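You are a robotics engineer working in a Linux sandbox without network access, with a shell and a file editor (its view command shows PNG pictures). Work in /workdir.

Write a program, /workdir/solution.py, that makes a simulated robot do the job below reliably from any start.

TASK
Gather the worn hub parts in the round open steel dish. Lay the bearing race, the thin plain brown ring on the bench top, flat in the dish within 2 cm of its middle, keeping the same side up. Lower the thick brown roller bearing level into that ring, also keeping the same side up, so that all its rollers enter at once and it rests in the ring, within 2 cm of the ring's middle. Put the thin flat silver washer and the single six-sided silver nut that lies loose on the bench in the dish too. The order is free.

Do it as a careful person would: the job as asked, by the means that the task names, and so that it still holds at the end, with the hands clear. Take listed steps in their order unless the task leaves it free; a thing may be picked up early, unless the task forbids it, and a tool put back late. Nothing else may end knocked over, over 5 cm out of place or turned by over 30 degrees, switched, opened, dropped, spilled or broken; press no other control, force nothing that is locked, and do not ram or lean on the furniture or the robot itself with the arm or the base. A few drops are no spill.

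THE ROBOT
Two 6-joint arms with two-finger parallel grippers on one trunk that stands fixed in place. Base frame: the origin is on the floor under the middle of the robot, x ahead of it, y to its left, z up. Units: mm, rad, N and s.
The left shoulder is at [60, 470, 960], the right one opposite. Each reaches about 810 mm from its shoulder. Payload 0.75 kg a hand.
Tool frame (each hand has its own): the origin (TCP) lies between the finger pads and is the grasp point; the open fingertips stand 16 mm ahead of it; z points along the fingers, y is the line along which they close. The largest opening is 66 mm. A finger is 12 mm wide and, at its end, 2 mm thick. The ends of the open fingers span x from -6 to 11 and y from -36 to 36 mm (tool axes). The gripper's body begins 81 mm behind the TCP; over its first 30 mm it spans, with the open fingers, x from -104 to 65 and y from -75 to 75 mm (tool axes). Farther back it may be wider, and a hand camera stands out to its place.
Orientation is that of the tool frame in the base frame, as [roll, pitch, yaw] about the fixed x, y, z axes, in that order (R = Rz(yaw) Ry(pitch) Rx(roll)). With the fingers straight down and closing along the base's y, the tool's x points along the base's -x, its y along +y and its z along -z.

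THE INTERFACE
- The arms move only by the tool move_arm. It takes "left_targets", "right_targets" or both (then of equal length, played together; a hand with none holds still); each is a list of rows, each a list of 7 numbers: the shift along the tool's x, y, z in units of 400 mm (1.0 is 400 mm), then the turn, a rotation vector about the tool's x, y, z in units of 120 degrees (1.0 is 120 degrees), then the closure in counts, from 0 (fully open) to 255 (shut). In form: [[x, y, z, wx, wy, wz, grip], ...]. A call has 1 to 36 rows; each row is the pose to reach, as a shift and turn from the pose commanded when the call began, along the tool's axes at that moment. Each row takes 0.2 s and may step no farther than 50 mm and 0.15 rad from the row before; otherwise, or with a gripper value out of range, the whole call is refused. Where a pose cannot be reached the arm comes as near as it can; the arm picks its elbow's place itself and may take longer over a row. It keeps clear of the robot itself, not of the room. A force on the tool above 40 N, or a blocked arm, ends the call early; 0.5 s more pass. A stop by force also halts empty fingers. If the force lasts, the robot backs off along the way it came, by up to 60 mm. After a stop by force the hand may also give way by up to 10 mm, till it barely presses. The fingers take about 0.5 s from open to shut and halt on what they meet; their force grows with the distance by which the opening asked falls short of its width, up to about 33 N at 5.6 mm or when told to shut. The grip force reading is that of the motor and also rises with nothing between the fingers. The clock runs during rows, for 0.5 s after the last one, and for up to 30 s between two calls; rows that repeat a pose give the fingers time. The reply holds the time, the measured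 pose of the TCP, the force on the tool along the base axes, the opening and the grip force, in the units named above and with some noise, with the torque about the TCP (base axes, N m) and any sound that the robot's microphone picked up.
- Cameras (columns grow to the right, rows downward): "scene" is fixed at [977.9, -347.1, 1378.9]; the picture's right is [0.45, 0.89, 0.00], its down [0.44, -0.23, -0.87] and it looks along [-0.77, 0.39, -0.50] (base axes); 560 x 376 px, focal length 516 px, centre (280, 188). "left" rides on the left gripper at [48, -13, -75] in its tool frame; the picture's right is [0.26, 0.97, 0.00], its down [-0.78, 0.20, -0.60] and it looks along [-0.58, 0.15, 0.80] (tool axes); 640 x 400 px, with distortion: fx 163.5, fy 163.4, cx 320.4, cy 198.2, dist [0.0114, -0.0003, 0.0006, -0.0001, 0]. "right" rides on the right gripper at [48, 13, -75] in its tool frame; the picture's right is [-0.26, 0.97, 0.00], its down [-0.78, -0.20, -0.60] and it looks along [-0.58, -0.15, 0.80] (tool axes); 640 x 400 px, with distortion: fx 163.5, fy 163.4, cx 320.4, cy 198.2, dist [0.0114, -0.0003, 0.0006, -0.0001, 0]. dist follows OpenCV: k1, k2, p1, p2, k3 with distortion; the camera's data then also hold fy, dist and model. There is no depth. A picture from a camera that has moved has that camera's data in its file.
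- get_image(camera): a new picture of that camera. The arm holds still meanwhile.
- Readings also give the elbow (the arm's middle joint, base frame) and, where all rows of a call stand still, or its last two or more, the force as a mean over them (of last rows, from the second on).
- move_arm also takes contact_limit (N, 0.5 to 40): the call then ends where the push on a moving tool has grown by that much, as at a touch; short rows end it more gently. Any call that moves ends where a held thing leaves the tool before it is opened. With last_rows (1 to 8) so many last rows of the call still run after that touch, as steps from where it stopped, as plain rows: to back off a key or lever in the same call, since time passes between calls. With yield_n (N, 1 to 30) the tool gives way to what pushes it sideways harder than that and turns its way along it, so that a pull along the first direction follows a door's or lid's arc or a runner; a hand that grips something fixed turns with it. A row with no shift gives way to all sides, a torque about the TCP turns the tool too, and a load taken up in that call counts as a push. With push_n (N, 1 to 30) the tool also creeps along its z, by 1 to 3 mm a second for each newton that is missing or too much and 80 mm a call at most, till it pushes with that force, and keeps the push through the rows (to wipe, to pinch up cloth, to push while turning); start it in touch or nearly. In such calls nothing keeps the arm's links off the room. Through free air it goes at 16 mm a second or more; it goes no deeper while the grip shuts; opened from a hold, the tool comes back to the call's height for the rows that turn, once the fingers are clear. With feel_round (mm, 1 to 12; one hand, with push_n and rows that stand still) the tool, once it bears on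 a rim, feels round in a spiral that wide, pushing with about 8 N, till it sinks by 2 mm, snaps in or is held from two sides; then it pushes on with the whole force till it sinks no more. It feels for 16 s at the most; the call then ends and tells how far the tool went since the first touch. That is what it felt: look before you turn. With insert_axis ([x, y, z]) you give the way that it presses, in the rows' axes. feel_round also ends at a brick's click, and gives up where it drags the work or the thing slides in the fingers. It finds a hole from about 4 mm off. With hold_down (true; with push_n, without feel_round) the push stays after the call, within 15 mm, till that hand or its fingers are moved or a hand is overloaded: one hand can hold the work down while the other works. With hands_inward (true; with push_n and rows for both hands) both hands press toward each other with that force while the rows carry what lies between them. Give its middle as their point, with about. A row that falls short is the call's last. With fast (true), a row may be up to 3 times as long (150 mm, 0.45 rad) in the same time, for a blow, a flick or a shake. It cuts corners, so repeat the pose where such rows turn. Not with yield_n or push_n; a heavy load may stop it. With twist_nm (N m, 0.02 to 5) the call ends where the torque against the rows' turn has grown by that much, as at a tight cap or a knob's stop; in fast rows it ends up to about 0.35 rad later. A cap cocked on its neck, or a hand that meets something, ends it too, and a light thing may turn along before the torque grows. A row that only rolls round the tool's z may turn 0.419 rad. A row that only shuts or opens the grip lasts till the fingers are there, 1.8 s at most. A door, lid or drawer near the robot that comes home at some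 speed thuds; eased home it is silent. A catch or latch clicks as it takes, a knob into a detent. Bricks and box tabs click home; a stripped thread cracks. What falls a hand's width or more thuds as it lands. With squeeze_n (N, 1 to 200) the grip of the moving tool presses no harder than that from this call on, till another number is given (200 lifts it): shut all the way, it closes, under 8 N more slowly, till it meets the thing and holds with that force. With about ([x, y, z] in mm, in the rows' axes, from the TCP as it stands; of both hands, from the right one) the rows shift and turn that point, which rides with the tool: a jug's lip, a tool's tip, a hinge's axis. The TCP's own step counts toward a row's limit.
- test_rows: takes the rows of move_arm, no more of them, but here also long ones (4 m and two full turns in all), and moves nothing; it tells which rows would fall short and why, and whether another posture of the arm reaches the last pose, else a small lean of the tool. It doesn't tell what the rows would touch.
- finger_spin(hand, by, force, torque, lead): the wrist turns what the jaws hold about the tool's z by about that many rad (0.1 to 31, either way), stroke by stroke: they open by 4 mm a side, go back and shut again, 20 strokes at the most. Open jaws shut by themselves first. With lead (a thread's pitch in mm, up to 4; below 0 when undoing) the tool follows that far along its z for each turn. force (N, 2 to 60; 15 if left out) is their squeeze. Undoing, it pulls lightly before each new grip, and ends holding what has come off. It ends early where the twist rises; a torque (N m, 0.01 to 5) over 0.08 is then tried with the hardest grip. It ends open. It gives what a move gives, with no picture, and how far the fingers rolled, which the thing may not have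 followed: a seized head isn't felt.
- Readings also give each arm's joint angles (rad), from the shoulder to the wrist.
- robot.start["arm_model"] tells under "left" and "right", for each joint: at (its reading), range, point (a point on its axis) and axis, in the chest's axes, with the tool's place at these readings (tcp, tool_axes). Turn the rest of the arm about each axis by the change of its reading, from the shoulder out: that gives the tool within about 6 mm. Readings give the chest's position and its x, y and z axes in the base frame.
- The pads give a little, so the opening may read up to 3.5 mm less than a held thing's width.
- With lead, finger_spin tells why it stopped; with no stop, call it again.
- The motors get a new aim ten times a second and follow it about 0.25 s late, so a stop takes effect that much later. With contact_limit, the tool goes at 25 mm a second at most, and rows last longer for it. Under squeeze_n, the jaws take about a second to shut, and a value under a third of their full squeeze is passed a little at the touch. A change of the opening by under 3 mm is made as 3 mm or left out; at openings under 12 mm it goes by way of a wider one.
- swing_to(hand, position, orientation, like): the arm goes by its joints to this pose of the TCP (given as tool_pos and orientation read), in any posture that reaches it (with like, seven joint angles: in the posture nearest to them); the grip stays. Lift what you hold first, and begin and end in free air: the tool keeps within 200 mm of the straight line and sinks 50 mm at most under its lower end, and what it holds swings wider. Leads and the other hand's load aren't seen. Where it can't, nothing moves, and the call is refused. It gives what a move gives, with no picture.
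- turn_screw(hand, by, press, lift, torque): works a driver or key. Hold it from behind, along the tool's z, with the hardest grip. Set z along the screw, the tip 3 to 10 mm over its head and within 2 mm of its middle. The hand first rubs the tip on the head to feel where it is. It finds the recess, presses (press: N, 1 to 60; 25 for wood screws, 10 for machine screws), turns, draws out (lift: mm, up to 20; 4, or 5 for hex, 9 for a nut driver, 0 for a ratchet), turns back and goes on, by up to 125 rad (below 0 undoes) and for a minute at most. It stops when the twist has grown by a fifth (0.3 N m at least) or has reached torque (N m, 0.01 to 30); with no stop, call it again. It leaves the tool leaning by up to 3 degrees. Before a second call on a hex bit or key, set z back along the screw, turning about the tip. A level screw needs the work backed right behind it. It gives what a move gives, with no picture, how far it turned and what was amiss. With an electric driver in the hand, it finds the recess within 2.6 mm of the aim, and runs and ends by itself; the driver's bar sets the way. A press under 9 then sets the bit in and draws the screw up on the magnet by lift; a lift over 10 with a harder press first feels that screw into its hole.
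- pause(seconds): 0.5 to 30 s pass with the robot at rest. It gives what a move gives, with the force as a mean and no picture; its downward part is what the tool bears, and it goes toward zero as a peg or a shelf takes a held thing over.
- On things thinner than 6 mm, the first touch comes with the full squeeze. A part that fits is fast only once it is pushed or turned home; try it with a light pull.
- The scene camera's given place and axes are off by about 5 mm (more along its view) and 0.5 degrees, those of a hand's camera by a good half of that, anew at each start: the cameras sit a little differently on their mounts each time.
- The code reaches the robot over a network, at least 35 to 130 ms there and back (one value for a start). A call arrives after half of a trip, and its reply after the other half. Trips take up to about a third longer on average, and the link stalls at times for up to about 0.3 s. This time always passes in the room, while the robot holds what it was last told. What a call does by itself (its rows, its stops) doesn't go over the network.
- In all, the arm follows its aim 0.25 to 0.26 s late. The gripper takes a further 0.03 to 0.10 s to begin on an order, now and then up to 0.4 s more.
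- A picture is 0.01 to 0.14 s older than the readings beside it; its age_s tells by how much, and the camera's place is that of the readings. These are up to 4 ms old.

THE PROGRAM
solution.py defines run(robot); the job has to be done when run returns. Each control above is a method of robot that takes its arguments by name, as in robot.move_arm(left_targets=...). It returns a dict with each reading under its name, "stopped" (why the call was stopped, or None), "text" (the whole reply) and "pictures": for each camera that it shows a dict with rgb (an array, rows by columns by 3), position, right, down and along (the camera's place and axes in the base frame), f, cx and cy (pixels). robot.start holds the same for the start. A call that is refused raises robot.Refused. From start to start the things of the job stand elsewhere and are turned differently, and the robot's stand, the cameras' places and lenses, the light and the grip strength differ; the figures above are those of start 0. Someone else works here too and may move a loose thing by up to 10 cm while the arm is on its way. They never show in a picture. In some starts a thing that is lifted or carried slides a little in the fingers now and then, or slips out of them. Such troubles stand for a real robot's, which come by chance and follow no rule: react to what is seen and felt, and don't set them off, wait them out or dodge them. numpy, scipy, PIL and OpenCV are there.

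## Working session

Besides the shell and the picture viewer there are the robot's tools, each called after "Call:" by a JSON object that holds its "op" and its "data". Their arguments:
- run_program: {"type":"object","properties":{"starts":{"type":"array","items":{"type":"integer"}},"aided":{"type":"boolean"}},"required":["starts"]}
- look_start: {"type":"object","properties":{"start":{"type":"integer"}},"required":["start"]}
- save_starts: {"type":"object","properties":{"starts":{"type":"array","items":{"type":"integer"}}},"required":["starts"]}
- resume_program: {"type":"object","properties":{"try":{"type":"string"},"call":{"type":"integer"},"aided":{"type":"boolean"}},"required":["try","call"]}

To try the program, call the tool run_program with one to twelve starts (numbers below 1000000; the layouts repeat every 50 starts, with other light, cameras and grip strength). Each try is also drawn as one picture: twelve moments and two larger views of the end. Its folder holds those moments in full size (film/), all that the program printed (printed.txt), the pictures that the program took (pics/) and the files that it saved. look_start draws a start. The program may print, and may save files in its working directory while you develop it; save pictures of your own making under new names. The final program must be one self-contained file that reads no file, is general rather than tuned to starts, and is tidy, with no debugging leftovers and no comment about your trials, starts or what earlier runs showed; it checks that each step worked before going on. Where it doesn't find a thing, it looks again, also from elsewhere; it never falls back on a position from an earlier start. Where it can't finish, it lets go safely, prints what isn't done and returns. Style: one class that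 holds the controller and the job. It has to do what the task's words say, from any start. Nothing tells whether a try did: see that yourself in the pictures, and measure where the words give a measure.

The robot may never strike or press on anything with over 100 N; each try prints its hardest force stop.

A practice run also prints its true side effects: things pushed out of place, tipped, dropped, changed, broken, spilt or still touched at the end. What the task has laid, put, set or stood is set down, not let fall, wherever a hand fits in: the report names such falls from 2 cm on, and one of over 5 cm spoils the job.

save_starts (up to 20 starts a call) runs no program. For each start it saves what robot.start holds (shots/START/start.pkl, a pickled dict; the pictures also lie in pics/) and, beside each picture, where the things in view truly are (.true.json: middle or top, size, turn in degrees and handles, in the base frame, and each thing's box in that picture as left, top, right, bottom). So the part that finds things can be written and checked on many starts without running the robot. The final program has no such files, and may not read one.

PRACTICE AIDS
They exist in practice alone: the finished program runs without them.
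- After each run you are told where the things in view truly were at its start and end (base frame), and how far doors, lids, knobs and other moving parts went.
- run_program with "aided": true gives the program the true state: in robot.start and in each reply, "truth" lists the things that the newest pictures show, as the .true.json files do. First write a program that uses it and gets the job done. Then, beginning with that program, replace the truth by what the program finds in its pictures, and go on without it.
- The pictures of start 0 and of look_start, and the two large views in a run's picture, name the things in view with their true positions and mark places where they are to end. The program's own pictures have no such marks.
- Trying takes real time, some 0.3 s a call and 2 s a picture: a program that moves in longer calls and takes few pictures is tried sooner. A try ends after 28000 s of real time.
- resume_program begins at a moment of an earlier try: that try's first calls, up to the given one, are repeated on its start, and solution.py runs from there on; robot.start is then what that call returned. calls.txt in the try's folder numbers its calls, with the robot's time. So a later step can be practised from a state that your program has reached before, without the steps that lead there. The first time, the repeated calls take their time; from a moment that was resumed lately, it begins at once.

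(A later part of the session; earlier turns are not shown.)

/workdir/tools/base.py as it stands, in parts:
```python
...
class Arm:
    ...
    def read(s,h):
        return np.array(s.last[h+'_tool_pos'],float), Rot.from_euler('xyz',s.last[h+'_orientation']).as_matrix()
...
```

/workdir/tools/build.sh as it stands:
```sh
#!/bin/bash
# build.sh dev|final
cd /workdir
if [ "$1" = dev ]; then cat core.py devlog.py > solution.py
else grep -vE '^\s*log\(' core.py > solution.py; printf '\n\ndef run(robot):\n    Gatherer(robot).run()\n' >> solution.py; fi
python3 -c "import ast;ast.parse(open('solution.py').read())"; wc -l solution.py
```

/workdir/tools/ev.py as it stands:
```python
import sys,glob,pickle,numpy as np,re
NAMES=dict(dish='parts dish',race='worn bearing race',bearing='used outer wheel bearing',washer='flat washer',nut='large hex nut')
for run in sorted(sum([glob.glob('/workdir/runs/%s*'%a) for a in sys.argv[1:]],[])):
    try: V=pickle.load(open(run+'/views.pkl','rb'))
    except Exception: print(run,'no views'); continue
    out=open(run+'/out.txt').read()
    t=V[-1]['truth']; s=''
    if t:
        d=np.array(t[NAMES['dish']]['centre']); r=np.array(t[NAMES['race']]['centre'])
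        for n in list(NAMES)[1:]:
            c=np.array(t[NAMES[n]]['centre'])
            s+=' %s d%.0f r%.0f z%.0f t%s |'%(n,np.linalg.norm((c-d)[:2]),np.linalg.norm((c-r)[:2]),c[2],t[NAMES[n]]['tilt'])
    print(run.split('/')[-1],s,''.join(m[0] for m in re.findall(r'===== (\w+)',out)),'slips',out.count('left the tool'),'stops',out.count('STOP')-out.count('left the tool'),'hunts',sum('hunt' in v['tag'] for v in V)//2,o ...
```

```bash
cd /workdir; python3 tools/ev.py 058
```

```text
058_start412  race d14 r0 z921 t0 | bearing d14 r0 z926 t1 | washer d47 r61 z915 t0 | nut d43 r55 z919 t0 | wwnrb slips 0 stops 0 hunts 0 All parts are in the dish.
058_start413  race d8 r0 z921 t0 | bearing d8 r0 z926 t1 | washer d45 r53 z915 t0 | nut d49 r48 z919 t0 | wnrb slips 0 stops 0 hunts 0 All parts are in the dish.
058_start414  race d11 r0 z921 t0 | bearing d11 r0 z926 t1 | washer d45 r55 z915 t0 | nut d51 r49 z919 t0 | wnrb slips 0 stops 0 hunts 0 All parts are in the dish.
058_start415  race d11 r0 z921 t0 | bearing d11 r0 z926 t2 | washer d45 r55 z915 t0 | nut d49 r49 z919 t0 | wnrb slips 0 stops 0 hunts 0 All parts are in the dish.
058_start416  race d6 r0 z921 t0 | bearing d6 r0 z926 t1 | washer d49 r54 z915 t0 | nut d47 r48 z919 t0 | wnrb slips 0 stops 0 hunts 0 All parts are in the dish.
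058_start417  race d5 r0 z921 t0 | bearing d5 r0 z926 t1 | washer d48 r52 z915 t0 | nut d46 r51 z919 t0 | wnrb slips 0 stops 0 hunts 0 All parts are in the dish.
058_start418  race d11 r0 z921 t0 | bearing d11 r1 z926 t1 | washer d46 r55 z915 t0 | nut d48 r51 z919 t0 | wnrb slips 0 stops 0 hunts 0 All parts are in the dish.
058_start419  race d4 r0 z921 t0 | bearing d4 r0 z926 t1 | washer d47 r48 z915 t0 | nut d52 r50 z919 t0 | wwnrrb slips 1 stops 0 hunts 1 All parts are in the dish.
058_start420  race d12 r0 z921 t0 | bearing d12 r0 z927 t2 | washer d43 r55 z915 t0 | nut d48 r44 z919 t0 | wnrbb slips 1 stops 0 hunts 1 All parts are in the dish.
058_start421  race d1 r0 z921 t0 | bearing d1 r0 z926 t1 | washer d48 r49 z915 t0 | nut d51 r50 z919 t0 | wnrrb slips 0 stops 0 hunts 0 All parts are in the dish.
058_start422  race d15 r0 z921 t0 | bearing d15 r0 z926 t0 | washer d42 r58 z915 t0 | nut d45 r56 z919 t0 | wwnrb slips 0 stops 0 hunts 0 All parts are in the dish.
058_start423  race d16 r0 z921 t0 | bearing d16 r0 z926 t1 | washer d42 r57 z915 t0 | nut d45 r55 z919 t0 | wwnrb slips 0 stops 0 hunts 0 All parts are in the dish.
```

```bash
cd /workdir && tools/build.sh final && cp solution.py tools/final_v11.py && awk 'length>100' solution.py; grep -n -E 'log\(|truth|open\(|pickle|print\(|TODO|start [0-9]' solution.py; grep -n '#' solution.py; python3 - <<'E'
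import ast,re,collections
src=open('/workdir/solution.py').read(); t=ast.parse(src)
names=[n.name for n in ast.walk(t) if isinstance(n,(ast.FunctionDef,ast.ClassDef))]
names+=[x.id for n in t.body if isinstance(n,ast.Assign) for tg in n.targets for x in ast.walk(tg) if isinstance(x,ast.Name)]
names+=[(a.asname or a.name) for n in t.body if isinstance(n,(ast.Import,ast.ImportFrom)) for a in n.names]
print('unused:',[n for n in names if len(re.findall(r'\b%s\b'%n,src))<2])
for f in ast.walk(t):
    if isinstance(f,ast.FunctionDef):
        st={x.id for x in ast.walk(f) if isinstance(x,ast.Name) and isinstance(x.ctx,ast.Store)}|{a.arg for a in f.args.args}
        ld={x.id for x in ast.walk(f) if isinstance(x,ast.Name) and isinstance(x.ctx,ast.Load)}
        u=st-ld-{'_','self'}
        if u: print(f.name,u)
print([ (n.name,n.end_lineno-n.lineno) for n in ast.walk(t) if isinstance(n,ast.FunctionDef) and n.end_lineno-n.lineno>30])
E
python3 -m pyflakes solution.py 2>&1 | head; tail -22 solution.py
```

```text
1347 solution.py
147:    grey = np.log(view.rgb.mean(2, dtype=np.float32) + 12)
298:    red, green, blue = cv2.split(np.log(rgb.astype(np.float32) + 12))
1336:            print("The robot refused a move:", refusal)
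1343:        print("Not in place: " + ", ".join(missing) if missing else "All parts are in the dish.")
18:# Arm: the joints that move, and by how much each trails its aim (rad) when it turns up or down.
25:# Outline of a finger as (x, distance out from its pad, z) in the tool frame.
34:# Each thing's size and its round edges as (radius, height, +1 if more silvery outside, slant of
35:# the face beside it). For the parts also the grip: the openings before and after it, the widths
36:# that show a hold, the heights of fingertips and contact, and where the middle lies sideways.
583:    # ---- moving ----
719:    # ---- seeing ----
993:    # ---- planning ----
1078:    # ---- handling ----
unused: ['__init__']
[('pick', 32)]
python3.13: No module named pyflakes
            elif "flipped " + name in self.poses:
                self.turn_over("flipped " + name)
            elif not self.hunt(name):
                tries[name] += 5

    def run(self):
        try:
            if self.survey():
                self.gather()
        except self.robot.Refused as refusal:
            print("The robot refused a move:", refusal)
            if self.active:
                self.let_go(self.active, 0)
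                self.back_off(self.active)
        if self.active:
            self.park(self.active)
        missing = self.missing()
        print("Not in place: " + ", ".join(missing) if missing else "All parts are in the dish.")


def run(robot):
    Gatherer(robot).run()
```

Call:
{"op": "run_program", "data": {"starts": [424,425,426,427,428,429,430,431,432,433,434,435]}}

```text
start 424: the program ran to its end; ended at 185 s after 101 calls; force stops 0; side effects: none; picture: runs/059_start424/film.png
truly, at the start (base frame, mm): worn bearing race middle [336.0, 118.0, 907.0], turned -88.0 degrees; dish top [489.0, 64.0, 914.0], turned -91.0 degrees; used outer wheel bearing middle [473.0, -174.0, 908.0], turned 58.0 degrees; flat washer middle [355.0, 188.0, 901.0], turned 29.0 degrees; parts dish middle [489.0, 64.0, 921.0], turned -91.0 degrees; large hex nut middle [370.0, 0.0, 905.0], turned -90.0 degrees
truly, at the end (base frame, mm): worn bearing race middle [491.0, 57.0, 921.0], turned -83.0 degrees; dish top [489.0, 64.0, 914.0], turned -91.0 degrees; used outer wheel bearing middle [491.0, 57.0, 926.0], turned 133.0 degrees; flat washer middle [459.0, 95.0, 915.0], turned 31.0 degrees; parts dish middle [489.0, 64.0, 921.0], turned -91.0 degrees; large hex nut middle [536.0, 63.0, 919.0], turned -3.0 degrees; hand ratchet middle [550.0, 418.0, 910.0], turned -90.0 degrees; short socket middle [593.0, -456.0, 917.0], turned -111.0 degrees; short socket middle [599.0, -436.0, 917.0], turned -131.0 degrees; short socket middle [604.0, -416.0, 917.0], turned -107.0 degrees; short socket middle [610.0, -395.0, 917.0], turned -139.0 degrees; short socket middle [618.0, -374.0, 918.0], turned -35.0 degrees; short socket middle [624.0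, -350.0, 918.0], turned -109.0 degrees; short socket middle [633.0, -324.0, 918.0], turned -105.0 degrees; short socket middle [641.0, -296.0, 918.0], turned -103.0 degrees; deep socket middle [669.0, -342.0, 935.0], turned -85.0 degrees
truly, parts that move: hand ratchet reverse lever turns from -30 (shut) to 30 (open) degrees: -30 at the start, -30 to -30 on the way, -30 at the end; cordless ratchet trigger slides from 0 (shut) to 4 (open) mm: -0 at the start, -0 to -0 on the way, -0 at the end; hand ratchet drive square turns from 0 (shut) to 360 (open) degrees: -0 at the start, -0 to -0 on the way, -0 at the end; universal joint head turns from -28 (shut) to 28 (open) degrees: 13 at the start, 13 to 13 on the way, 13 at the end
All parts are in the dish.

start 425: the program ran to its end; ended at 195 s after 106 calls; force stops 0; side effects: none; picture: runs/059_start425/film.png
truly, at the start (base frame, mm): worn bearing race middle [473.0, 149.0, 907.0], turned 102.0 degrees; dish top [560.0, 20.0, 914.0], turned -90.0 degrees; used outer wheel bearing middle [517.0, -272.0, 908.0], turned -85.0 degrees; flat washer middle [379.0, 146.0, 901.0], turned 171.0 degrees; parts dish middle [560.0, 20.0, 921.0], turned -90.0 degrees; large hex nut middle [420.0, -50.0, 905.0], turned -90.0 degrees
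truly, at the end (base frame, mm): worn bearing race middle [555.0, 20.0, 921.0], turned 141.0 degrees; dish top [560.0, 20.0, 914.0], turned -90.0 degrees; used outer wheel bearing middle [555.0, 20.0, 926.0], turned -24.0 degrees; flat washer middle [601.0, -5.0, 915.0], turned -175.0 degrees; parts dish middle [560.0, 20.0, 921.0], turned -90.0 degrees; large hex nut middle [599.0, 41.0, 919.0], turned -79.0 degrees; hand ratchet middle [600.0, 368.0, 910.0], turned -90.0 degrees; short socket middle [649.0, -486.0, 917.0], turned -131.0 degrees; short socket middle [654.0, -466.0, 917.0], turned -107.0 degrees; short socket middle [643.0, -506.0, 917.0], turned -111.0 degrees; short socket middle [660.0, -445.0, 917.0], turned -139.0 degrees; short socket middle [668.0, -424.0, 918.0], turned -35.0 degrees; short socket middle [675.0, -400.0, 918.0], turned -109.0 degrees; short socket middle [683.0, -374.0, 918.0], turned -105.0 degrees; short socket middle [691.0, -346.0, 918.0], turned -103.0 degrees; deep socket middle [719.0, -392.0, 935.0], turned -85.0 degrees
truly, parts that move: universal joint head turns from -28 (shut) to 28 (open) degrees: 13 at the start, 13 to 13 on the way, 13 at the end; hand ratchet reverse lever turns from -30 (shut) to 30 (open) degrees: -30 at the start, -30 to -30 on the way, -30 at the end; hand ratchet drive square turns from 0 (shut) to 360 (open) degrees: -0 at the start, -0 to -0 on the way, -0 at the end; cordless ratchet trigger slides from 0 (shut) to 4 (open) mm: -0 at the start, -0 to -0 on the way, -0 at the end
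All parts are in the dish.

start 426: the program ran to its end; ended at 401 s after 232 calls; force stops 0; side effects: none; picture: runs/059_start426/film.png
truly, at the start (base frame, mm): worn bearing race middle [385.0, 7.0, 907.0], turned -117.0 degrees; dish top [444.0, -131.0, 914.0], turned -4.0 degrees; used outer wheel bearing middle [426.0, -260.0, 908.0], turned -18.0 degrees; flat washer middle [308.0, -90.0, 901.0], turned 72.0 degrees; parts dish middle [444.0, -131.0, 921.0], turned -4.0 degrees; large hex nut middle [320.0, -200.0, 905.0], turned -90.0 degrees; red shop rag middle [380.0, 529.0, 903.0], its own corners [[261.0, 644.0, 901.0], [266.0, 417.0, 901.0], [499.0, 418.0, 901.0], [500.0, 644.0, 901.0]], 97% lying open; grease brush middle [349.0, 363.0, 904.0], turned -89.0 degrees; hub dust cap middle [560.0, 530.0, 920.0], turned -90.0 degrees; hand ratchet drive square middle [500.0, 310.0, 921.0], turned to -0.0 degrees (shut 0.0, open 360.0); hand ratchet reverse lever middle [496.0, 281.0, 919.0], turned to -30.0 degrees (shut -30.0, open 30.0); hub dust cap middle [580.0, 620.0, 920.0], turned -90.0 degrees; cordless ratchet drive square middle [630.0, 350.0, 931.0], turned to 0.0 degrees (shut 0.0, open 360.0); short socket middle [591.0, -496.0, 918.0], turned -103.0 degrees; hand ratchet middle [500.0, 218.0, 910.0], turned -90.0 degrees; short socket middle [583.0, -524.0, 918.0], turned -105.0 degrees
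truly, at the end (base frame, mm): worn bearing race middle [543.0, -149.0, 921.0], turned -134.0 degrees; dish top [531.0, -152.0, 914.0], turned -7.0 degrees; used outer wheel bearing middle [543.0, -149.0, 926.0], turned -9.0 degrees; flat washer middle [488.0, -163.0, 915.0], turned 31.0 degrees; parts dish middle [531.0, -152.0, 921.0], turned -7.0 degrees; large hex nut middle [521.0, -196.0, 919.0], turned -49.0 degrees; grease brush middle [349.0, 363.0, 904.0], turned -89.0 degrees; red shop rag middle [380.0, 529.0, 903.0], its own corners [[261.0, 644.0, 901.0], [266.0, 417.0, 901.0], [499.0, 418.0, 901.0], [500.0, 644.0, 901.0]], 97% lying open; hand ratchet middle [500.0, 218.0, 910.0], turned -90.0 degrees; short socket middle [591.0, -496.0, 918.0], turned -103.0 degrees; short socket middle [583.0, -524.0, 918.0], turned -105.0 degrees; short socket middle [574.0, -550.0, 918.0], turned -109.0 degrees; socket tray middle [604.0, -518.0, 919.0], turned -105.0 degrees; deep socket middle [636.0, -488.0, 935.0], turned -83.0 degrees; deep socket middle [628.0, -515.0, 935.0], turned -113.0 degrees; deep socket middle [644.0, -464.0, 935.0], turned 65.0 degrees
truly, parts that move: hand ratchet drive square turns from 0 (shut) to 360 (open) degrees: -0 at the start, -0 to -0 on the way, -0 at the end; hand ratchet reverse lever turns from -30 (shut) to 30 (open) degrees: -30 at the start, -30 to -30 on the way, -30 at the end; cordless ratchet drive square turns from 0 (shut) to 360 (open) degrees: 0 at the start, 0 to 0 on the way, 0 at the end; cordless ratchet trigger slides from 0 (shut) to 4 (open) mm: -0 at the start, -0 to -0 on the way, -0 at the end; cordless ratchet reverse lever turns from -30 (shut) to 30 (open) degrees: -30 at the start, -30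 to -30 on the way, -30 at the end; universal joint head turns from -28 (shut) to 28 (open) degrees: 13 at the start, 13 to 13 on the way, 13 at the end
All parts are in the dish.

start 427: the program ran to its end; ended at 172 s after 98 calls; force stops 0; side effects: none; picture: runs/059_start427/film.png
truly, at the start (base frame, mm): worn bearing race middle [355.0, 104.0, 907.0], turned -7.0 degrees; dish top [436.0, -40.0, 914.0], turned -161.0 degrees; used outer wheel bearing middle [285.0, -244.0, 908.0], turned 87.0 degrees; flat washer middle [281.0, -39.0, 901.0], turned 84.0 degrees; parts dish middle [436.0, -40.0, 921.0], turned -161.0 degrees; large hex nut middle [320.0, -100.0, 905.0], turned -90.0 degrees; hand ratchet middle [500.0, 318.0, 910.0], turned -90.0 degrees; short socket middle [591.0, -396.0, 918.0], turned -103.0 degrees; battery pack middle [630.0, 199.0, 921.0], turned 97.0 degrees; deep socket middle [669.0, -280.0, 935.0], turned 45.0 degrees; deep socket middle [664.0, -300.0, 935.0], turned 15.0 degrees; deep socket middle [658.0, -321.0, 935.0], turned 95.0 degrees; short socket middle [583.0, -424.0, 918.0], turned -105.0 degrees; deep socket middle [652.0, -342.0, 935.0], turned 25.0 degrees; deep socket middle [644.0, -364.0, 935.0], turned 65.0 degrees; deep socket middle [636.0, -388.0, 935.0], turned -83.0 degrees
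truly, at the end (base frame, mm): worn bearing race middle [446.0, -32.0, 921.0], turned -24.0 degrees; dish top [436.0, -40.0, 914.0], turned -161.0 degrees; used outer wheel bearing middle [446.0, -32.0, 926.0], turned 90.0 degrees; flat washer middle [397.0, -62.0, 915.0], turned 46.0 degrees; parts dish middle [436.0, -40.0, 921.0], turned -161.0 degrees; large hex nut middle [437.0, -85.0, 919.0], turned -34.0 degrees; grease brush middle [349.0, 463.0, 904.0], turned -89.0 degrees; hand ratchet reverse lever middle [496.0, 381.0, 919.0], turned to -30.0 degrees (shut -30.0, open 30.0); hand ratchet drive square middle [500.0, 410.0, 921.0], turned to -0.0 degrees (shut 0.0, open 360.0); hand ratchet middle [500.0, 318.0, 910.0], turned -90.0 degrees; red shop rag middle [380.0, 629.0, 903.0], its own corners [[261.0, 744.0, 901.0], [266.0, 517.0, 901.0], [499.0, 518.0, 901.0], [500.0, 744.0, 901.0]], 97% lying open; short socket middle [568.0, -474.0, 918.0], turned -35.0 degrees; short socket middle [560.0, -495.0, 917.0], turned -139.0 degrees; short socket middle [574.0, -450.0, 918.0], turned -109.0 degrees; short socket middle [583.0, -424.0, 918.0], turned -105.0 degrees; short socket middle [591.0, -396.0, 918.0], turned -103.0 degrees
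truly, parts that move: cordless ratchet trigger slides from 0 (shut) to 4 (open) mm: -0 at the start, -0 to -0 on the way, -0 at the end; universal joint head turns from -28 (shut) to 28 (open) degrees: 13 at the start, 13 to 13 on the way, 13 at the end; hand ratchet drive square turns from 0 (shut) to 360 (open) degrees: -0 at the start, -0 to -0 on the way, -0 at the end; hand ratchet reverse lever turns from -30 (shut) to 30 (open) degrees: -30 at the start, -30 to -30 on the way, -30 at the end; cordless ratchet reverse lever turns from -30 (shut) to 30 (open) degrees: -30 at the start, -30 to -30 on the way, -30 at the end; cordless ratchet drive square turns from 0 (shut) to 360 (open) degrees: 0 at the start, 0 to 0 on the way, 0 at the end
All parts are in the dish.

start 428: the program ran to its end; ended at 255 s after 140 calls; force stops 0; side effects: none; picture: runs/059_start428/film.png
truly, at the start (base frame, mm): worn bearing race middle [456.0, 185.0, 907.0], turned -109.0 degrees; dish top [469.0, 28.0, 914.0], turned 2.0 degrees; used outer wheel bearing middle [395.0, -154.0, 908.0], turned -3.0 degrees; flat washer middle [260.0, 246.0, 901.0], turned -22.0 degrees; parts dish middle [469.0, 28.0, 921.0], turned 2.0 degrees; large hex nut middle [320.0, 50.0, 905.0], turned -90.0 degrees; short socket middle [591.0, -246.0, 918.0], turned -103.0 degrees; short socket middle [583.0, -274.0, 918.0], turned -105.0 degrees; short socket middle [574.0, -300.0, 918.0], turned -109.0 degrees; short socket middle [568.0, -324.0, 918.0], turned -35.0 degrees; deep socket middle [644.0, -214.0, 935.0], turned 65.0 degrees; deep socket middle [652.0, -192.0, 935.0], turned 25.0 degrees; deep socket middle [658.0, -171.0, 935.0], turned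 95.0 degrees; socket tray middle [604.0, -268.0, 919.0], turned -105.0 degrees; deep socket middle [636.0, -238.0, 935.0], turned -83.0 degrees; short socket middle [560.0, -345.0, 917.0], turned -139.0 degrees
truly, at the end (base frame, mm): worn bearing race middle [479.0, 21.0, 921.0], turned -140.0 degrees; dish top [469.0, 28.0, 914.0], turned 1.0 degrees; used outer wheel bearing middle [479.0, 21.0, 926.0], turned 33.0 degrees; flat washer middle [437.0, 60.0, 915.0], turned -33.0 degrees; parts dish middle [469.0, 28.0, 921.0], turned 1.0 degrees; large hex nut middle [483.0, 75.0, 919.0], turned -46.0 degrees; short socket middle [543.0, -406.0, 917.0], turned -111.0 degrees; short socket middle [549.0, -386.0, 917.0], turned -131.0 degrees; short socket middle [554.0, -366.0, 917.0], turned -107.0 degrees; short socket middle [560.0, -345.0, 917.0], turned -139.0 degrees; short socket middle [568.0, -324.0, 918.0], turned -35.0 degrees; short socket middle [574.0, -300.0, 918.0], turned -109.0 degrees; short socket middle [583.0, -274.0, 918.0], turned -105.0 degrees; deep socket middle [619.0, -292.0, 935.0], turned -85.0 degrees; short socket middle [591.0, -246.0, 918.0], turned -103.0 degrees; socket tray middle [604.0, -268.0, 919.0], turned -105.0 degrees
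truly, parts that move: cordless ratchet trigger slides from 0 (shut) to 4 (open) mm: -0 at the start, -0 to -0 on the way, -0 at the end; hand ratchet drive square turns from 0 (shut) to 360 (open) degrees: -0 at the start, -0 to -0 on the way, -0 at the end; universal joint head turns from -28 (shut) to 28 (open) degrees: 13 at the start, 13 to 13 on the way, 13 at the end
All parts are in the dish.

start 429: the program ran to its end; ended at 189 s after 110 calls; force stops 0; side effects: none; picture: runs/059_start429/film.png
truly, at the start (base frame, mm): worn bearing race middle [445.0, 9.0, 907.0], turned -158.0 degrees; dish top [445.0, -143.0, 914.0], turned -79.0 degrees; used outer wheel bearing middle [379.0, -291.0, 908.0], turned -10.0 degrees; flat washer middle [309.0, -41.0, 901.0], turned 60.0 degrees; parts dish middle [445.0, -143.0, 921.0], turned -79.0 degrees; large hex nut middle [320.0, -200.0, 905.0], turned -90.0 degrees; red shop rag middle [380.0, 529.0, 903.0], its own corners [[261.0, 644.0, 901.0], [266.0, 417.0, 901.0], [499.0, 418.0, 901.0], [500.0, 644.0, 901.0]], 97% lying open; grease brush middle [349.0, 363.0, 904.0], turned -89.0 degrees; hub dust cap middle [560.0, 530.0, 920.0], turned -90.0 degrees; hub dust cap middle [580.0, 620.0, 920.0], turned -90.0 degrees; hand ratchet middle [500.0, 218.0, 910.0], turned -90.0 degrees; cordless ratchet drive square middle [630.0, 350.0, 931.0], turned to 0.0 degrees (shut 0.0, open 360.0); short socket middle [591.0, -496.0, 918.0], turned -103.0 degrees; short socket middle [583.0, -524.0, 918.0], turned -105.0 degrees; deep socket middle [658.0, -421.0, 935.0], turned 95.0 degrees; deep socket middle [664.0, -400.0, 935.0], turned 15.0 degrees
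truly, at the end (base frame, mm): worn bearing race middle [453.0, -132.0, 921.0], turned -175.0 degrees; dish top [445.0, -143.0, 914.0], turned -79.0 degrees; used outer wheel bearing middle [453.0, -132.0, 926.0], turned 2.0 degrees; parts dish middle [445.0, -143.0, 921.0], turned -79.0 degrees; large hex nut middle [401.0, -142.0, 919.0], turned -115.0 degrees; grease brush middle [349.0, 363.0, 904.0], turned -89.0 degrees; red shop rag middle [380.0, 529.0, 903.0], its own corners [[261.0, 644.0, 901.0], [266.0, 417.0, 901.0], [499.0, 418.0, 901.0], [500.0, 644.0, 901.0]], 97% lying open; hand ratchet drive square middle [500.0, 310.0, 921.0], turned to -0.0 degrees (shut 0.0, open 360.0); hand ratchet reverse lever middle [496.0, 281.0, 919.0], turned to -30.0 degrees (shut -30.0, open 30.0); hand ratchet middle [500.0, 218.0, 910.0], turned -90.0 degrees; hub dust cap middle [560.0, 530.0, 920.0], turned -90.0 degrees; short socket middle [591.0, -496.0, 918.0], turned -103.0 degrees; short socket middle [583.0, -524.0, 918.0], turned -105.0 degrees; short socket middle [574.0, -550.0, 918.0], turned -109.0 degrees; short socket middle [568.0, -574.0, 918.0], turned -35.0 degrees; cordless ratchet drive square middle [630.0, 350.0, 931.0], turned to 0.0 degrees (shut 0.0, open 360.0)
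truly, parts that move: cordless ratchet drive square turns from 0 (shut) to 360 (open) degrees: 0 at the start, 0 to 0 on the way, 0 at the end; hand ratchet drive square turns from 0 (shut) to 360 (open) degrees: -0 at the start, -0 to -0 on the way, -0 at the end; hand ratchet reverse lever turns from -30 (shut) to 30 (open) degrees: -30 at the start, -30 to -30 on the way, -30 at the end; cordless ratchet trigger slides from 0 (shut) to 4 (open) mm: -0 at the start, -0 to -0 on the way, -0 at the end; cordless ratchet reverse lever turns from -30 (shut) to 30 (open) degrees: -30 at the start, -30 to -30 on the way, -30 at the end
All parts are in the dish.

start 430: the program ran to its end; ended at 245 s after 137 calls; force stops 0; side effects: none; picture: runs/059_start430/film.png
truly, at the start (base frame, mm): worn bearing race middle [450.0, 60.0, 907.0], turned -90.0 degrees; dish top [478.0, -64.0, 914.0], turned 1.0 degrees; used outer wheel bearing middle [379.0, -262.0, 908.0], turned 73.0 degrees; flat washer middle [339.0, -25.0, 901.0], turned 172.0 degrees; parts dish middle [478.0, -64.0, 921.0], turned 1.0 degrees; large hex nut middle [370.0, -150.0, 905.0], turned -90.0 degrees; hand ratchet middle [550.0, 268.0, 910.0], turned -90.0 degrees; grease brush middle [398.0, 413.0, 904.0], turned -89.0 degrees
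truly, at the end (base frame, mm): worn bearing race middle [484.0, -55.0, 921.0], turned -98.0 degrees; dish top [478.0, -64.0, 914.0], turned 1.0 degrees; used outer wheel bearing middle [484.0, -55.0, 926.0], turned 86.0 degrees; flat washer middle [445.0, -95.0, 915.0], turned 150.0 degrees; parts dish middle [478.0, -64.0, 921.0], turned 1.0 degrees; large hex nut middle [479.0, -110.0, 919.0], turned -40.0 degrees; red shop rag middle [430.0, 579.0, 903.0], its own corners [[311.0, 694.0, 901.0], [316.0, 467.0, 901.0], [549.0, 468.0, 901.0], [550.0, 694.0, 901.0]], 97% lying open; hand ratchet drive square middle [550.0, 360.0, 921.0], turned to -0.0 degrees (shut 0.0, open 360.0); hand ratchet reverse lever middle [546.0, 331.0, 919.0], turned to -30.0 degrees (shut -30.0, open 30.0); hand ratchet middle [550.0, 268.0, 910.0], turned -90.0 degrees; short socket middle [625.0, -500.0, 918.0], turned -109.0 degrees; short socket middle [633.0, -474.0, 918.0], turned -105.0 degrees; short socket middle [618.0, -524.0, 918.0], turned -35.0 degrees; short socket middle [610.0, -545.0, 917.0], turned -139.0 degrees; short socket middle [641.0, -446.0, 918.0], turned -103.0 degrees; short socket middle [604.0, -566.0, 917.0], turned -107.0 degrees
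truly, parts that move: hand ratchet reverse lever turns from -30 (shut) to 30 (open) degrees: -30 at the start, -30 to -30 on the way, -30 at the end; cordless ratchet trigger slides from 0 (shut) to 4 (open) mm: -0 at the start, -0 to -0 on the way, -0 at the end; hand ratchet drive square turns from 0 (shut) to 360 (open) degrees: -0 at the start, -0 to -0 on the way, -0 at the end; cordless ratchet reverse lever turns from -30 (shut) to 30 (open) degrees: -30 at the start, -30 to -30 on the way, -30 at the end; cordless ratchet drive square turns from 0 (shut) to 360 (open) degrees: 0 at the start, 0 to 0 on the way, 0 at the end
All parts are in the dish.

start 431: the program ran to its end; ended at 189 s after 105 calls; force stops 0; side effects: none; picture: runs/059_start431/film.png
truly, at the start (base frame, mm): worn bearing race middle [490.0, 41.0, 907.0], turned -86.0 degrees; dish top [520.0, -115.0, 914.0], turned -32.0 degrees; used outer wheel bearing middle [394.0, -358.0, 908.0], turned -73.0 degrees; flat washer middle [359.0, -45.0, 901.0], turned 39.0 degrees; parts dish middle [520.0, -115.0, 921.0], turned -32.0 degrees; large hex nut middle [370.0, -150.0, 905.0], turned -90.0 degrees; grease brush middle [398.0, 413.0, 904.0], turned -89.0 degrees; red shop rag middle [430.0, 579.0, 903.0], its own corners [[311.0, 694.0, 901.0], [316.0, 467.0, 901.0], [549.0, 468.0, 901.0], [550.0, 694.0, 901.0]], 97% lying open; hub dust cap middle [610.0, 580.0, 920.0], turned -90.0 degrees; hand ratchet middle [550.0, 268.0, 910.0], turned -90.0 degrees; cordless ratchet drive square middle [680.0, 400.0, 931.0], turned to 0.0 degrees (shut 0.0, open 360.0); hub dust cap middle [630.0, 670.0, 920.0], turned -90.0 degrees; cordless ratchet middle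 [680.0, 289.0, 921.0], turned 100.0 degrees; cordless ratchet trigger middle [680.0, 240.0, 946.0], slid to -0.0 (shut 0.0, open 4.0)
truly, at the end (base frame, mm): worn bearing race middle [527.0, -104.0, 921.0], turned -118.0 degrees; dish top [520.0, -115.0, 914.0], turned -32.0 degrees; used outer wheel bearing middle [527.0, -104.0, 926.0], turned -54.0 degrees; parts dish middle [520.0, -115.0, 921.0], turned -32.0 degrees; large hex nut middle [481.0, -123.0, 919.0], turned -100.0 degrees; grease brush middle [398.0, 413.0, 904.0], turned -89.0 degrees; red shop rag middle [430.0, 579.0, 903.0], its own corners [[311.0, 694.0, 901.0], [316.0, 467.0, 901.0], [549.0, 468.0, 901.0], [550.0, 694.0, 901.0]], 97% lying open; hand ratchet drive square middle [550.0, 360.0, 921.0], turned to -0.0 degrees (shut 0.0, open 360.0); hand ratchet reverse lever middle [546.0, 331.0, 919.0], turned to -30.0 degrees (shut -30.0, open 30.0); hand ratchet middle [550.0, 268.0, 910.0], turned -90.0 degrees; short socket middle [625.0, -500.0, 918.0], turned -109.0 degrees; short socket middle [633.0, -474.0, 918.0], turned -105.0 degrees; short socket middle [618.0, -524.0, 918.0], turned -35.0 degrees; short socket middle [641.0, -446.0, 918.0], turned -103.0 degrees; socket tray middle [654.0, -468.0, 919.0], turned -105.0 degrees; hub dust cap middle [610.0, 580.0, 920.0], turned -90.0 degrees
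truly, parts that move: cordless ratchet drive square turns from 0 (shut) to 360 (open) degrees: 0 at the start, 0 to 0 on the way, 0 at the end; cordless ratchet trigger slides from 0 (shut) to 4 (open) mm: -0 at the start, -0 to -0 on the way, -0 at the end; hand ratchet reverse lever turns from -30 (shut) to 30 (open) degrees: -30 at the start, -30 to -30 on the way, -30 at the end; hand ratchet drive square turns from 0 (shut) to 360 (open) degrees: -0 at the start, -0 to -0 on the way, -0 at the end
All parts are in the dish.

start 432: the program ran to its end; ended at 185 s after 99 calls; force stops 0; side effects: none; picture: runs/059_start432/film.png
truly, at the start (base frame, mm): worn bearing race middle [369.0, -81.0, 907.0], turned -38.0 degrees; dish top [520.0, -57.0, 914.0], turned 16.0 degrees; used outer wheel bearing middle [448.0, -308.0, 908.0], turned 58.0 degrees; flat washer middle [366.0, 5.0, 901.0], turned 94.0 degrees; parts dish middle [520.0, -57.0, 921.0], turned 16.0 degrees; large hex nut middle [370.0, -200.0, 905.0], turned -90.0 degrees; red shop rag middle [430.0, 529.0, 903.0], its own corners [[311.0, 644.0, 901.0], [316.0, 417.0, 901.0], [549.0, 418.0, 901.0], [550.0, 644.0, 901.0]], 97% lying open; grease brush middle [398.0, 363.0, 904.0], turned -89.0 degrees; hub dust cap middle [610.0, 530.0, 920.0], turned -90.0 degrees; hand ratchet drive square middle [550.0, 310.0, 921.0], turned to -0.0 degrees (shut 0.0, open 360.0); hub dust cap middle [630.0, 620.0, 920.0], turned -90.0 degrees; cordless ratchet drive square middle [680.0, 350.0, 931.0], turned to 0.0 degrees (shut 0.0, open 360.0); hand ratchet middle [550.0, 218.0, 910.0], turned -90.0 degrees; cordless ratchet middle [680.0, 239.0, 921.0], turned 100.0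 degrees; cordless ratchet trigger middle [680.0, 190.0, 946.0], slid to -0.0 (shut 0.0, open 4.0)
truly, at the end (base frame, mm): worn bearing race middle [524.0, -59.0, 921.0], turned -50.0 degrees; dish top [520.0, -57.0, 914.0], turned 16.0 degrees; used outer wheel bearing middle [524.0, -59.0, 926.0], turned 99.0 degrees; flat washer middle [555.0, -23.0, 915.0], turned 87.0 degrees; parts dish middle [520.0, -57.0, 921.0], turned 16.0 degrees; large hex nut middle [522.0, -11.0, 919.0], turned -26.0 degrees; grease brush middle [398.0, 363.0, 904.0], turned -89.0 degrees; red shop rag middle [430.0, 529.0, 903.0], its own corners [[311.0, 644.0, 901.0], [316.0, 417.0, 901.0], [549.0, 418.0, 901.0], [550.0, 644.0, 901.0]], 97% lying open; hand ratchet drive square middle [550.0, 310.0, 921.0], turned to -0.0 degrees (shut 0.0, open 360.0); hand ratchet reverse lever middle [546.0, 281.0, 919.0], turned to -30.0 degrees (shut -30.0, open 30.0); hand ratchet middle [550.0, 218.0, 910.0], turned -90.0 degrees; hub dust cap middle [610.0, 530.0, 920.0], turned -90.0 degrees; short socket middle [641.0, -496.0, 918.0], turned -103.0 degrees; short socket middle [633.0, -524.0, 918.0], turned -105.0 degrees; short socket middle [604.0, -616.0, 917.0], turned -107.0 degrees; cordless ratchet drive square middle [680.0, 350.0, 931.0], turned to 0.0 degrees (shut 0.0, open 360.0)
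truly, parts that move: hand ratchet drive square turns from 0 (shut) to 360 (open) degrees: -0 at the start, -0 to -0 on the way, -0 at the end; cordless ratchet drive square turns from 0 (shut) to 360 (open) degrees: 0 at the start, 0 to 0 on the way, 0 at the end; cordless ratchet trigger slides from 0 (shut) to 4 (open) mm: -0 at the start, -0 to -0 on the way, -0 at the end; hand ratchet reverse lever turns from -30 (shut) to 30 (open) degrees: -30 at the start, -30 to -30 on the way, -30 at the end
All parts are in the dish.

start 433: the program ran to its end; ended at 207 s after 115 calls; force stops 0; side effects: none; picture: runs/059_start433/film.png
truly, at the start (base frame, mm): worn bearing race middle [484.0, 252.0, 907.0], turned -98.0 degrees; dish top [436.0, 20.0, 914.0], turned 5.0 degrees; used outer wheel bearing middle [414.0, -154.0, 908.0], turned -98.0 degrees; flat washer middle [262.0, 243.0, 901.0], turned 120.0 degrees; parts dish middle [436.0, 20.0, 921.0], turned 5.0 degrees; large hex nut middle [320.0, 50.0, 905.0], turned -90.0 degrees; short socket middle [591.0, -246.0, 918.0], turned -103.0 degrees; short socket middle [583.0, -274.0, 918.0], turned -105.0 degrees; battery pack middle [630.0, 349.0, 921.0], turned 97.0 degrees; hand ratchet middle [500.0, 468.0, 910.0], turned -90.0 degrees; short socket middle [574.0, -300.0, 918.0], turned -109.0 degrees; short socket middle [568.0, -324.0, 918.0], turned -35.0 degrees; deep socket middle [644.0, -214.0, 935.0], turned 65.0 degrees; deep socket middle [652.0, -192.0, 935.0], turned 25.0 degrees; deep socket middle [658.0, -171.0, 935.0], turned 95.0 degrees; socket tray middle [604.0, -268.0, 919.0], turned -105.0 degrees
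truly, at the end (base frame, mm): worn bearing race middle [444.0, 16.0, 921.0], turned -124.0 degrees; dish top [436.0, 20.0, 914.0], turned 5.0 degrees; used outer wheel bearing middle [444.0, 16.0, 927.0], turned -87.0 degrees; flat washer middle [396.0, 42.0, 915.0], turned 133.0 degrees; parts dish middle [436.0, 20.0, 921.0], turned 5.0 degrees; large hex nut middle [450.0, 68.0, 919.0], turned -44.0 degrees; hand ratchet middle [500.0, 468.0, 910.0], turned -90.0 degrees; short socket middle [543.0, -406.0, 917.0], turned -111.0 degrees; short socket middle [549.0, -386.0, 917.0], turned -131.0 degrees; short socket middle [554.0, -366.0, 917.0], turned -107.0 degrees; grease brush middle [349.0, 613.0, 904.0], turned -89.0 degrees; hand ratchet drive square middle [500.0, 560.0, 921.0], turned to -0.0 degrees (shut 0.0, open 360.0); short socket middle [560.0, -345.0, 917.0], turned -139.0 degrees; short socket middle [568.0, -324.0, 918.0], turned -35.0 degrees; short socket middle [574.0, -300.0, 918.0], turned -109.0 degrees; short socket middle [583.0, -274.0, 918.0], turned -105.0 degrees
truly, parts that move: cordless ratchet trigger slides from 0 (shut) to 4 (open) mm: -0 at the start, -0 to -0 on the way, -0 at the end; hand ratchet drive square turns from 0 (shut) to 360 (open) degrees: -0 at the start, -0 to -0 on the way, -0 at the end; hand ratchet reverse lever turns from -30 (shut) to 30 (open) degrees: -30 at the start, -30 to -30 on the way, -30 at the end
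All parts are in the dish.

start 434: the program ran to its end; ended at 215 s after 120 calls; force stops 0; side effects: none; picture: runs/059_start434/film.png
truly, at the start (base frame, mm): worn bearing race middle [524.0, 60.0, 907.0], turned -33.0 degrees; dish top [526.0, -88.0, 914.0], turned -92.0 degrees; used outer wheel bearing middle [492.0, -214.0, 908.0], turned -10.0 degrees; flat washer middle [417.0, 7.0, 901.0], turned 160.0 degrees; parts dish middle [526.0, -88.0, 921.0], turned -92.0 degrees; large hex nut middle [370.0, -150.0, 905.0], turned -90.0 degrees; hand ratchet middle [550.0, 268.0, 910.0], turned -90.0 degrees; grease brush middle [399.0, 413.0, 904.0], turned -89.0 degrees
truly, at the end (base frame, mm): worn bearing race middle [531.0, -97.0, 921.0], turned -63.0 degrees; dish top [526.0, -88.0, 914.0], turned -91.0 degrees; used outer wheel bearing middle [531.0, -97.0, 927.0], turned -2.0 degrees; flat washer middle [549.0, -46.0, 915.0], turned 165.0 degrees; parts dish middle [526.0, -88.0, 921.0], turned -91.0 degrees; large hex nut middle [574.0, -75.0, 919.0], turned -79.0 degrees; red shop rag middle [430.0, 579.0, 903.0], its own corners [[311.0, 694.0, 901.0], [316.0, 467.0, 901.0], [549.0, 468.0, 901.0], [550.0, 694.0, 901.0]], 97% lying open; hand ratchet drive square middle [550.0, 360.0, 921.0], turned to -0.0 degrees (shut 0.0, open 360.0); hand ratchet reverse lever middle [546.0, 331.0, 919.0], turned to -30.0 degrees (shut -30.0, open 30.0); hand ratchet middle [550.0, 268.0, 910.0], turned -90.0 degrees; short socket middle [624.0, -500.0, 918.0], turned -109.0 degrees; short socket middle [633.0, -474.0, 918.0], turned -105.0 degrees; short socket middle [618.0, -524.0, 918.0], turned -35.0 degrees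; short socket middle [610.0, -545.0, 917.0], turned -139.0 degrees; short socket middle [641.0, -446.0, 918.0], turned -103.0 degrees; hub dust cap middle [610.0, 580.0, 920.0], turned -90.0 degrees
truly, parts that move: hand ratchet reverse lever turns from -30 (shut) to 30 (open) degrees: -30 at the start, -30 to -30 on the way, -30 at the end; universal joint head turns from -28 (shut) to 28 (open) degrees: 13 at the start, 13 to 13 on the way, 13 at the end; hand ratchet drive square turns from 0 (shut) to 360 (open) degrees: -0 at the start, -0 to -0 on the way, -0 at the end; cordless ratchet trigger slides from 0 (shut) to 4 (open) mm: -0 at the start, -0 to -0 on the way, -0 at the end; cordless ratchet drive square turns from 0 (shut) to 360 (open) degrees: 0 at the start, 0 to 0 on the way, 0 at the end; cordless ratchet reverse lever turns from -30 (shut) to 30 (open) degrees: -30 at the start, -30 to -30 on the way, -30 at the end
All parts are in the dish.

start 435: the program ran to its end; ended at 191 s after 104 calls; force stops 0; side effects: none; picture: runs/059_start435/film.png
truly, at the start (base frame, mm): worn bearing race middle [376.0, -4.0, 907.0], turned -122.0 degrees; dish top [474.0, -225.0, 914.0], turned 0.0 degrees; used outer wheel bearing middle [347.0, -373.0, 908.0], turned -92.0 degrees; flat washer middle [304.0, -28.0, 901.0], turned -99.0 degrees; parts dish middle [474.0, -225.0, 921.0], turned 0.0 degrees; large hex nut middle [320.0, -200.0, 905.0], turned -90.0 degrees; red shop rag middle [380.0, 529.0, 903.0], its own corners [[261.0, 644.0, 901.0], [266.0, 417.0, 901.0], [499.0, 418.0, 901.0], [500.0, 644.0, 901.0]], 97% lying open; grease brush middle [349.0, 363.0, 904.0], turned -89.0 degrees; hand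 ratchet drive square middle [500.0, 310.0, 921.0], turned to -0.0 degrees (shut 0.0, open 360.0); hub dust cap middle [560.0, 530.0, 920.0], turned -90.0 degrees; hand ratchet reverse lever middle [496.0, 281.0, 919.0], turned to -30.0 degrees (shut -30.0, open 30.0); hub dust cap middle [580.0, 620.0, 920.0], turned -90.0 degrees; hand ratchet middle [500.0, 218.0, 910.0], turned -90.0 degrees; short socket middle [591.0, -496.0, 918.0], turned -103.0 degrees; short socket middle [583.0, -524.0, 918.0], turned -105.0 degrees; cordless ratchet drive square middle [630.0, 350.0, 931.0], turned to 0.0 degrees (shut 0.0, open 360.0)
truly, at the end (base frame, mm): worn bearing race middle [487.0, -228.0, 921.0], turned -152.0 degrees; dish top [474.0, -225.0, 914.0], turned 0.0 degrees; used outer wheel bearing middle [487.0, -228.0, 926.0], turned -81.0 degrees; parts dish middle [474.0, -225.0, 921.0], turned 0.0 degrees; grease brush middle [349.0, 363.0, 904.0], turned -89.0 degrees; red shop rag middle [380.0, 529.0, 903.0], its own corners [[261.0, 644.0, 901.0], [266.0, 417.0, 901.0], [499.0, 418.0, 901.0], [500.0, 644.0, 901.0]], 97% lying open; hand ratchet drive square middle [500.0, 310.0, 921.0], turned to -0.0 degrees (shut 0.0, open 360.0); hand ratchet reverse lever middle [496.0, 281.0, 919.0], turned to -30.0 degrees (shut -30.0, open 30.0); hand ratchet middle [500.0, 218.0, 910.0], turned -90.0 degrees; hub dust cap middle [560.0, 530.0, 920.0], turned -90.0 degrees; short socket middle [591.0, -496.0, 918.0], turned -103.0 degrees; short socket middle [583.0, -524.0, 918.0], turned -105.0 degrees; cordless ratchet drive square middle [630.0, 350.0, 931.0], turned to 0.0 degrees (shut 0.0, open 360.0); socket tray middle [604.0, -518.0, 919.0], turned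 -105.0 degrees; cordless ratchet reverse lever middle [626.0, 319.0, 929.0], turned to -30.0 degrees (shut -30.0, open 30.0); deep socket middle [636.0, -488.0, 935.0], turned -83.0 degrees
truly, parts that move: hand ratchet drive square turns from 0 (shut) to 360 (open) degrees: -0 at the start, -0 to -0 on the way, -0 at the end; hand ratchet reverse lever turns from -30 (shut) to 30 (open) degrees: -30 at the start, -30 to -30 on the way, -30 at the end; cordless ratchet drive square turns from 0 (shut) to 360 (open) degrees: 0 at the start, 0 to 0 on the way, 0 at the end; universal joint head turns from -28 (shut) to 28 (open) degrees: 13 at the start, 13 to 13 on the way, 13 at the end; cordless ratchet trigger slides from 0 (shut) to 4 (open) mm: -0 at the start, -0 to -0 on the way, -0 at the end; cordless ratchet reverse lever turns from -30 (shut) to 30 (open) degrees: -30 at the start, -30 to -30 on the way, -30 at the end
All parts are in the dish.
```

View /workdir/runs/059_start426/film.png

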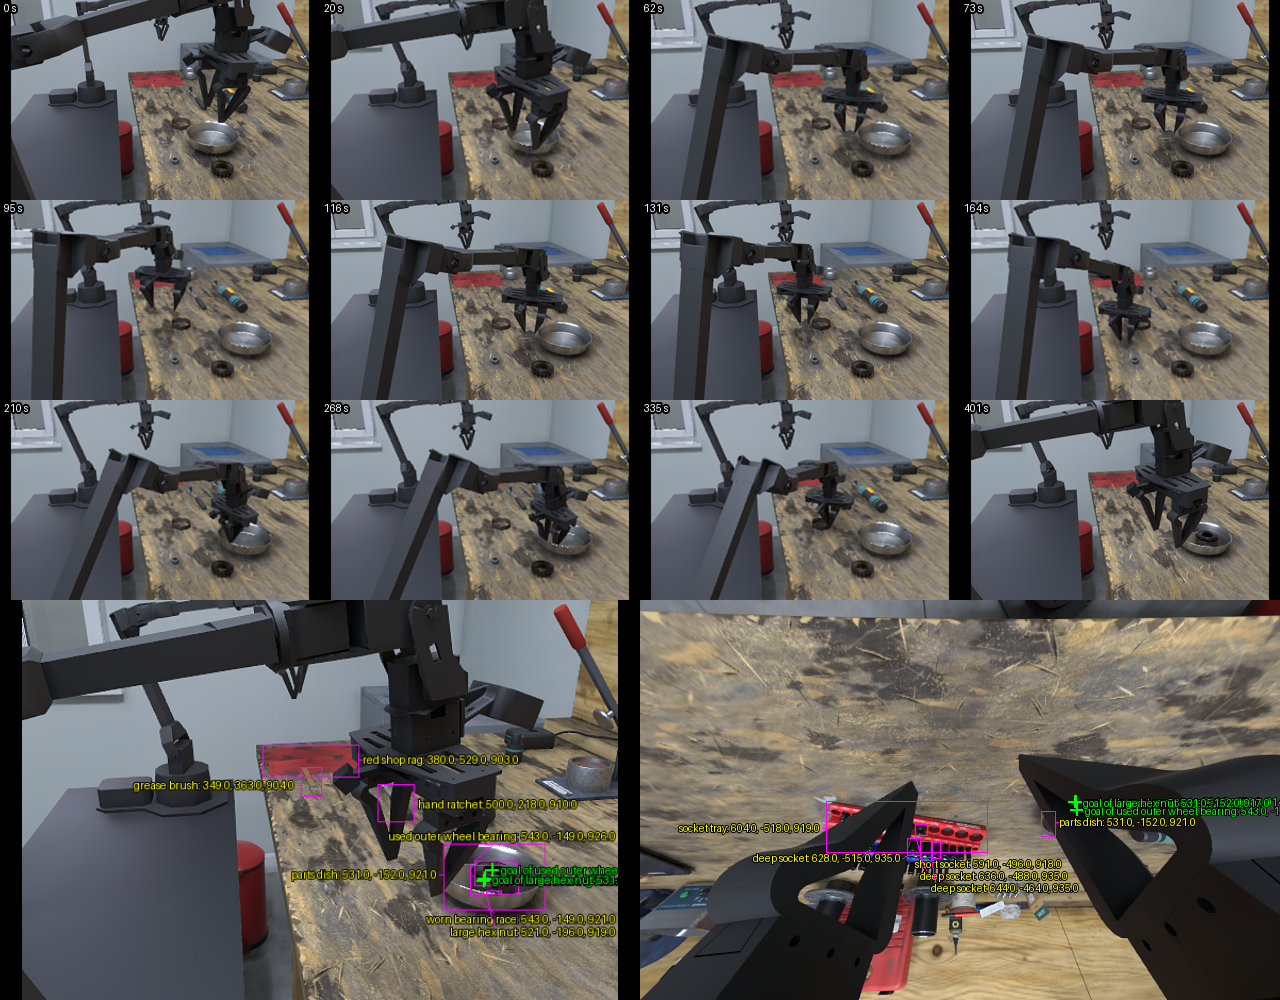

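```bash
cd /workdir && tools/build.sh dev && cat tools/dishmoves.py
```

```text
1436 solution.py
import sys,glob,pickle,numpy as np
for run in sorted(sum([glob.glob('/workdir/runs/%s*'%a) for a in sys.argv[1:]],[])):
    try: V=pickle.load(open(run+'/views.pkl','rb'))
    except Exception: continue
    last=None; s=[]
    for v in V:
        t=v['truth'].get('parts dish')
        if not t: continue
        c=np.array(t['centre'])
        if last is not None and np.linalg.norm(c-last[0])>2.5:
            s.append('%d[%s]->%d[%s]: %.0fmm %.0fdeg'%(last[1],last[2],v['call'],v['tag'],np.linalg.norm(c-last[0]),t['yaw']-last[3]))
        last=c,v['call'],v['tag'],t['yaw']
    if s: print(run.split('/')[-1],' ; '.join(s))
```

Call:
{"op": "run_program", "data": {"starts": [426], "aided": true}}

```text
start 426: the program ran to its end; ended at 353 s after 164 calls; force stops 0; side effects: none; picture: runs/060_start426/film.png
truly, at the start (base frame, mm): worn bearing race middle [385.0, 7.0, 907.0], turned -117.0 degrees; dish top [444.0, -131.0, 914.0], turned -4.0 degrees; used outer wheel bearing middle [426.0, -260.0, 908.0], turned -18.0 degrees; flat washer middle [308.0, -90.0, 901.0], turned 72.0 degrees; parts dish middle [444.0, -131.0, 921.0], turned -4.0 degrees; large hex nut middle [320.0, -200.0, 905.0], turned -90.0 degrees; red shop rag middle [380.0, 529.0, 903.0], its own corners [[261.0, 644.0, 901.0], [266.0, 417.0, 901.0], [499.0, 418.0, 901.0], [500.0, 644.0, 901.0]], 97% lying open; grease brush middle [349.0, 363.0, 904.0], turned -89.0 degrees; hub dust cap middle [560.0, 530.0, 920.0], turned -90.0 degrees; hand ratchet drive square middle [500.0, 310.0, 921.0], turned to -0.0 degrees (shut 0.0, open 360.0); hand ratchet reverse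 lever middle [496.0, 281.0, 919.0], turned to -30.0 degrees (shut -30.0, open 30.0); hub dust cap middle [580.0, 620.0, 920.0], turned -90.0 degrees; cordless ratchet drive square middle [630.0, 350.0, 931.0], turned to 0.0 degrees (shut 0.0, open 360.0); short socket middle [591.0, -496.0, 918.0], turned -103.0 degrees; hand ratchet middle [500.0, 218.0, 910.0], turned -90.0 degrees; short socket middle [583.0, -524.0, 918.0], turned -105.0 degrees
truly, at the end (base frame, mm): worn bearing race middle [446.0, -119.0, 921.0], turned -106.0 degrees; dish top [444.0, -131.0, 914.0], turned -4.0 degrees; used outer wheel bearing middle [446.0, -119.0, 926.0], turned -6.0 degrees; parts dish middle [444.0, -131.0, 921.0], turned -4.0 degrees; large hex nut middle [495.0, -129.0, 919.0], turned -122.0 degrees; grease brush middle [349.0, 363.0, 904.0], turned -89.0 degrees; red shop rag middle [380.0, 529.0, 903.0], its own corners [[261.0, 644.0, 901.0], [266.0, 417.0, 901.0], [499.0, 418.0, 901.0], [500.0, 644.0, 901.0]], 97% lying open; hand ratchet drive square middle [500.0, 310.0, 921.0], turned to -0.0 degrees (shut 0.0, open 360.0); hand ratchet reverse lever middle [496.0, 281.0, 919.0], turned to -30.0 degrees (shut -30.0, open 30.0); hand ratchet middle [500.0, 218.0, 910.0], turned -90.0 degrees; short socket middle [591.0, -496.0, 918.0], turned -103.0 degrees; cordless ratchet drive square middle [630.0, 350.0, 931.0], turned to 0.0 degrees (shut 0.0, open 360.0); cordless ratchet reverse lever middle [626.0, 319.0, 929.0], turned to -30.0 degrees (shut -30.0, open 30.0); socket tray middle [604.0, -518.0, 919.0], turned -105.0 degrees; deep socket middle [636.0, -488.0, 935.0], turned -83.0 degrees; deep socket middle [628.0, -515.0, 935.0], turned -113.0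 degrees
truly, parts that move: hand ratchet drive square turns from 0 (shut) to 360 (open) degrees: -0 at the start, -0 to -0 on the way, -0 at the end; hand ratchet reverse lever turns from -30 (shut) to 30 (open) degrees: -30 at the start, -30 to -30 on the way, -30 at the end; cordless ratchet drive square turns from 0 (shut) to 360 (open) degrees: 0 at the start, 0 to 0 on the way, 0 at the end; cordless ratchet trigger slides from 0 (shut) to 4 (open) mm: -0 at the start, -0 to -0 on the way, -0 at the end; cordless ratchet reverse lever turns from -30 (shut) to 30 (open) degrees: -30 at the start, -30 to -30 on the way, -30 at the end; universal joint head turns from -28 (shut) to 28 (open) degrees: 13 at the start, 13 to 13 on the way, 13 at the end
All parts are in the dish.
```

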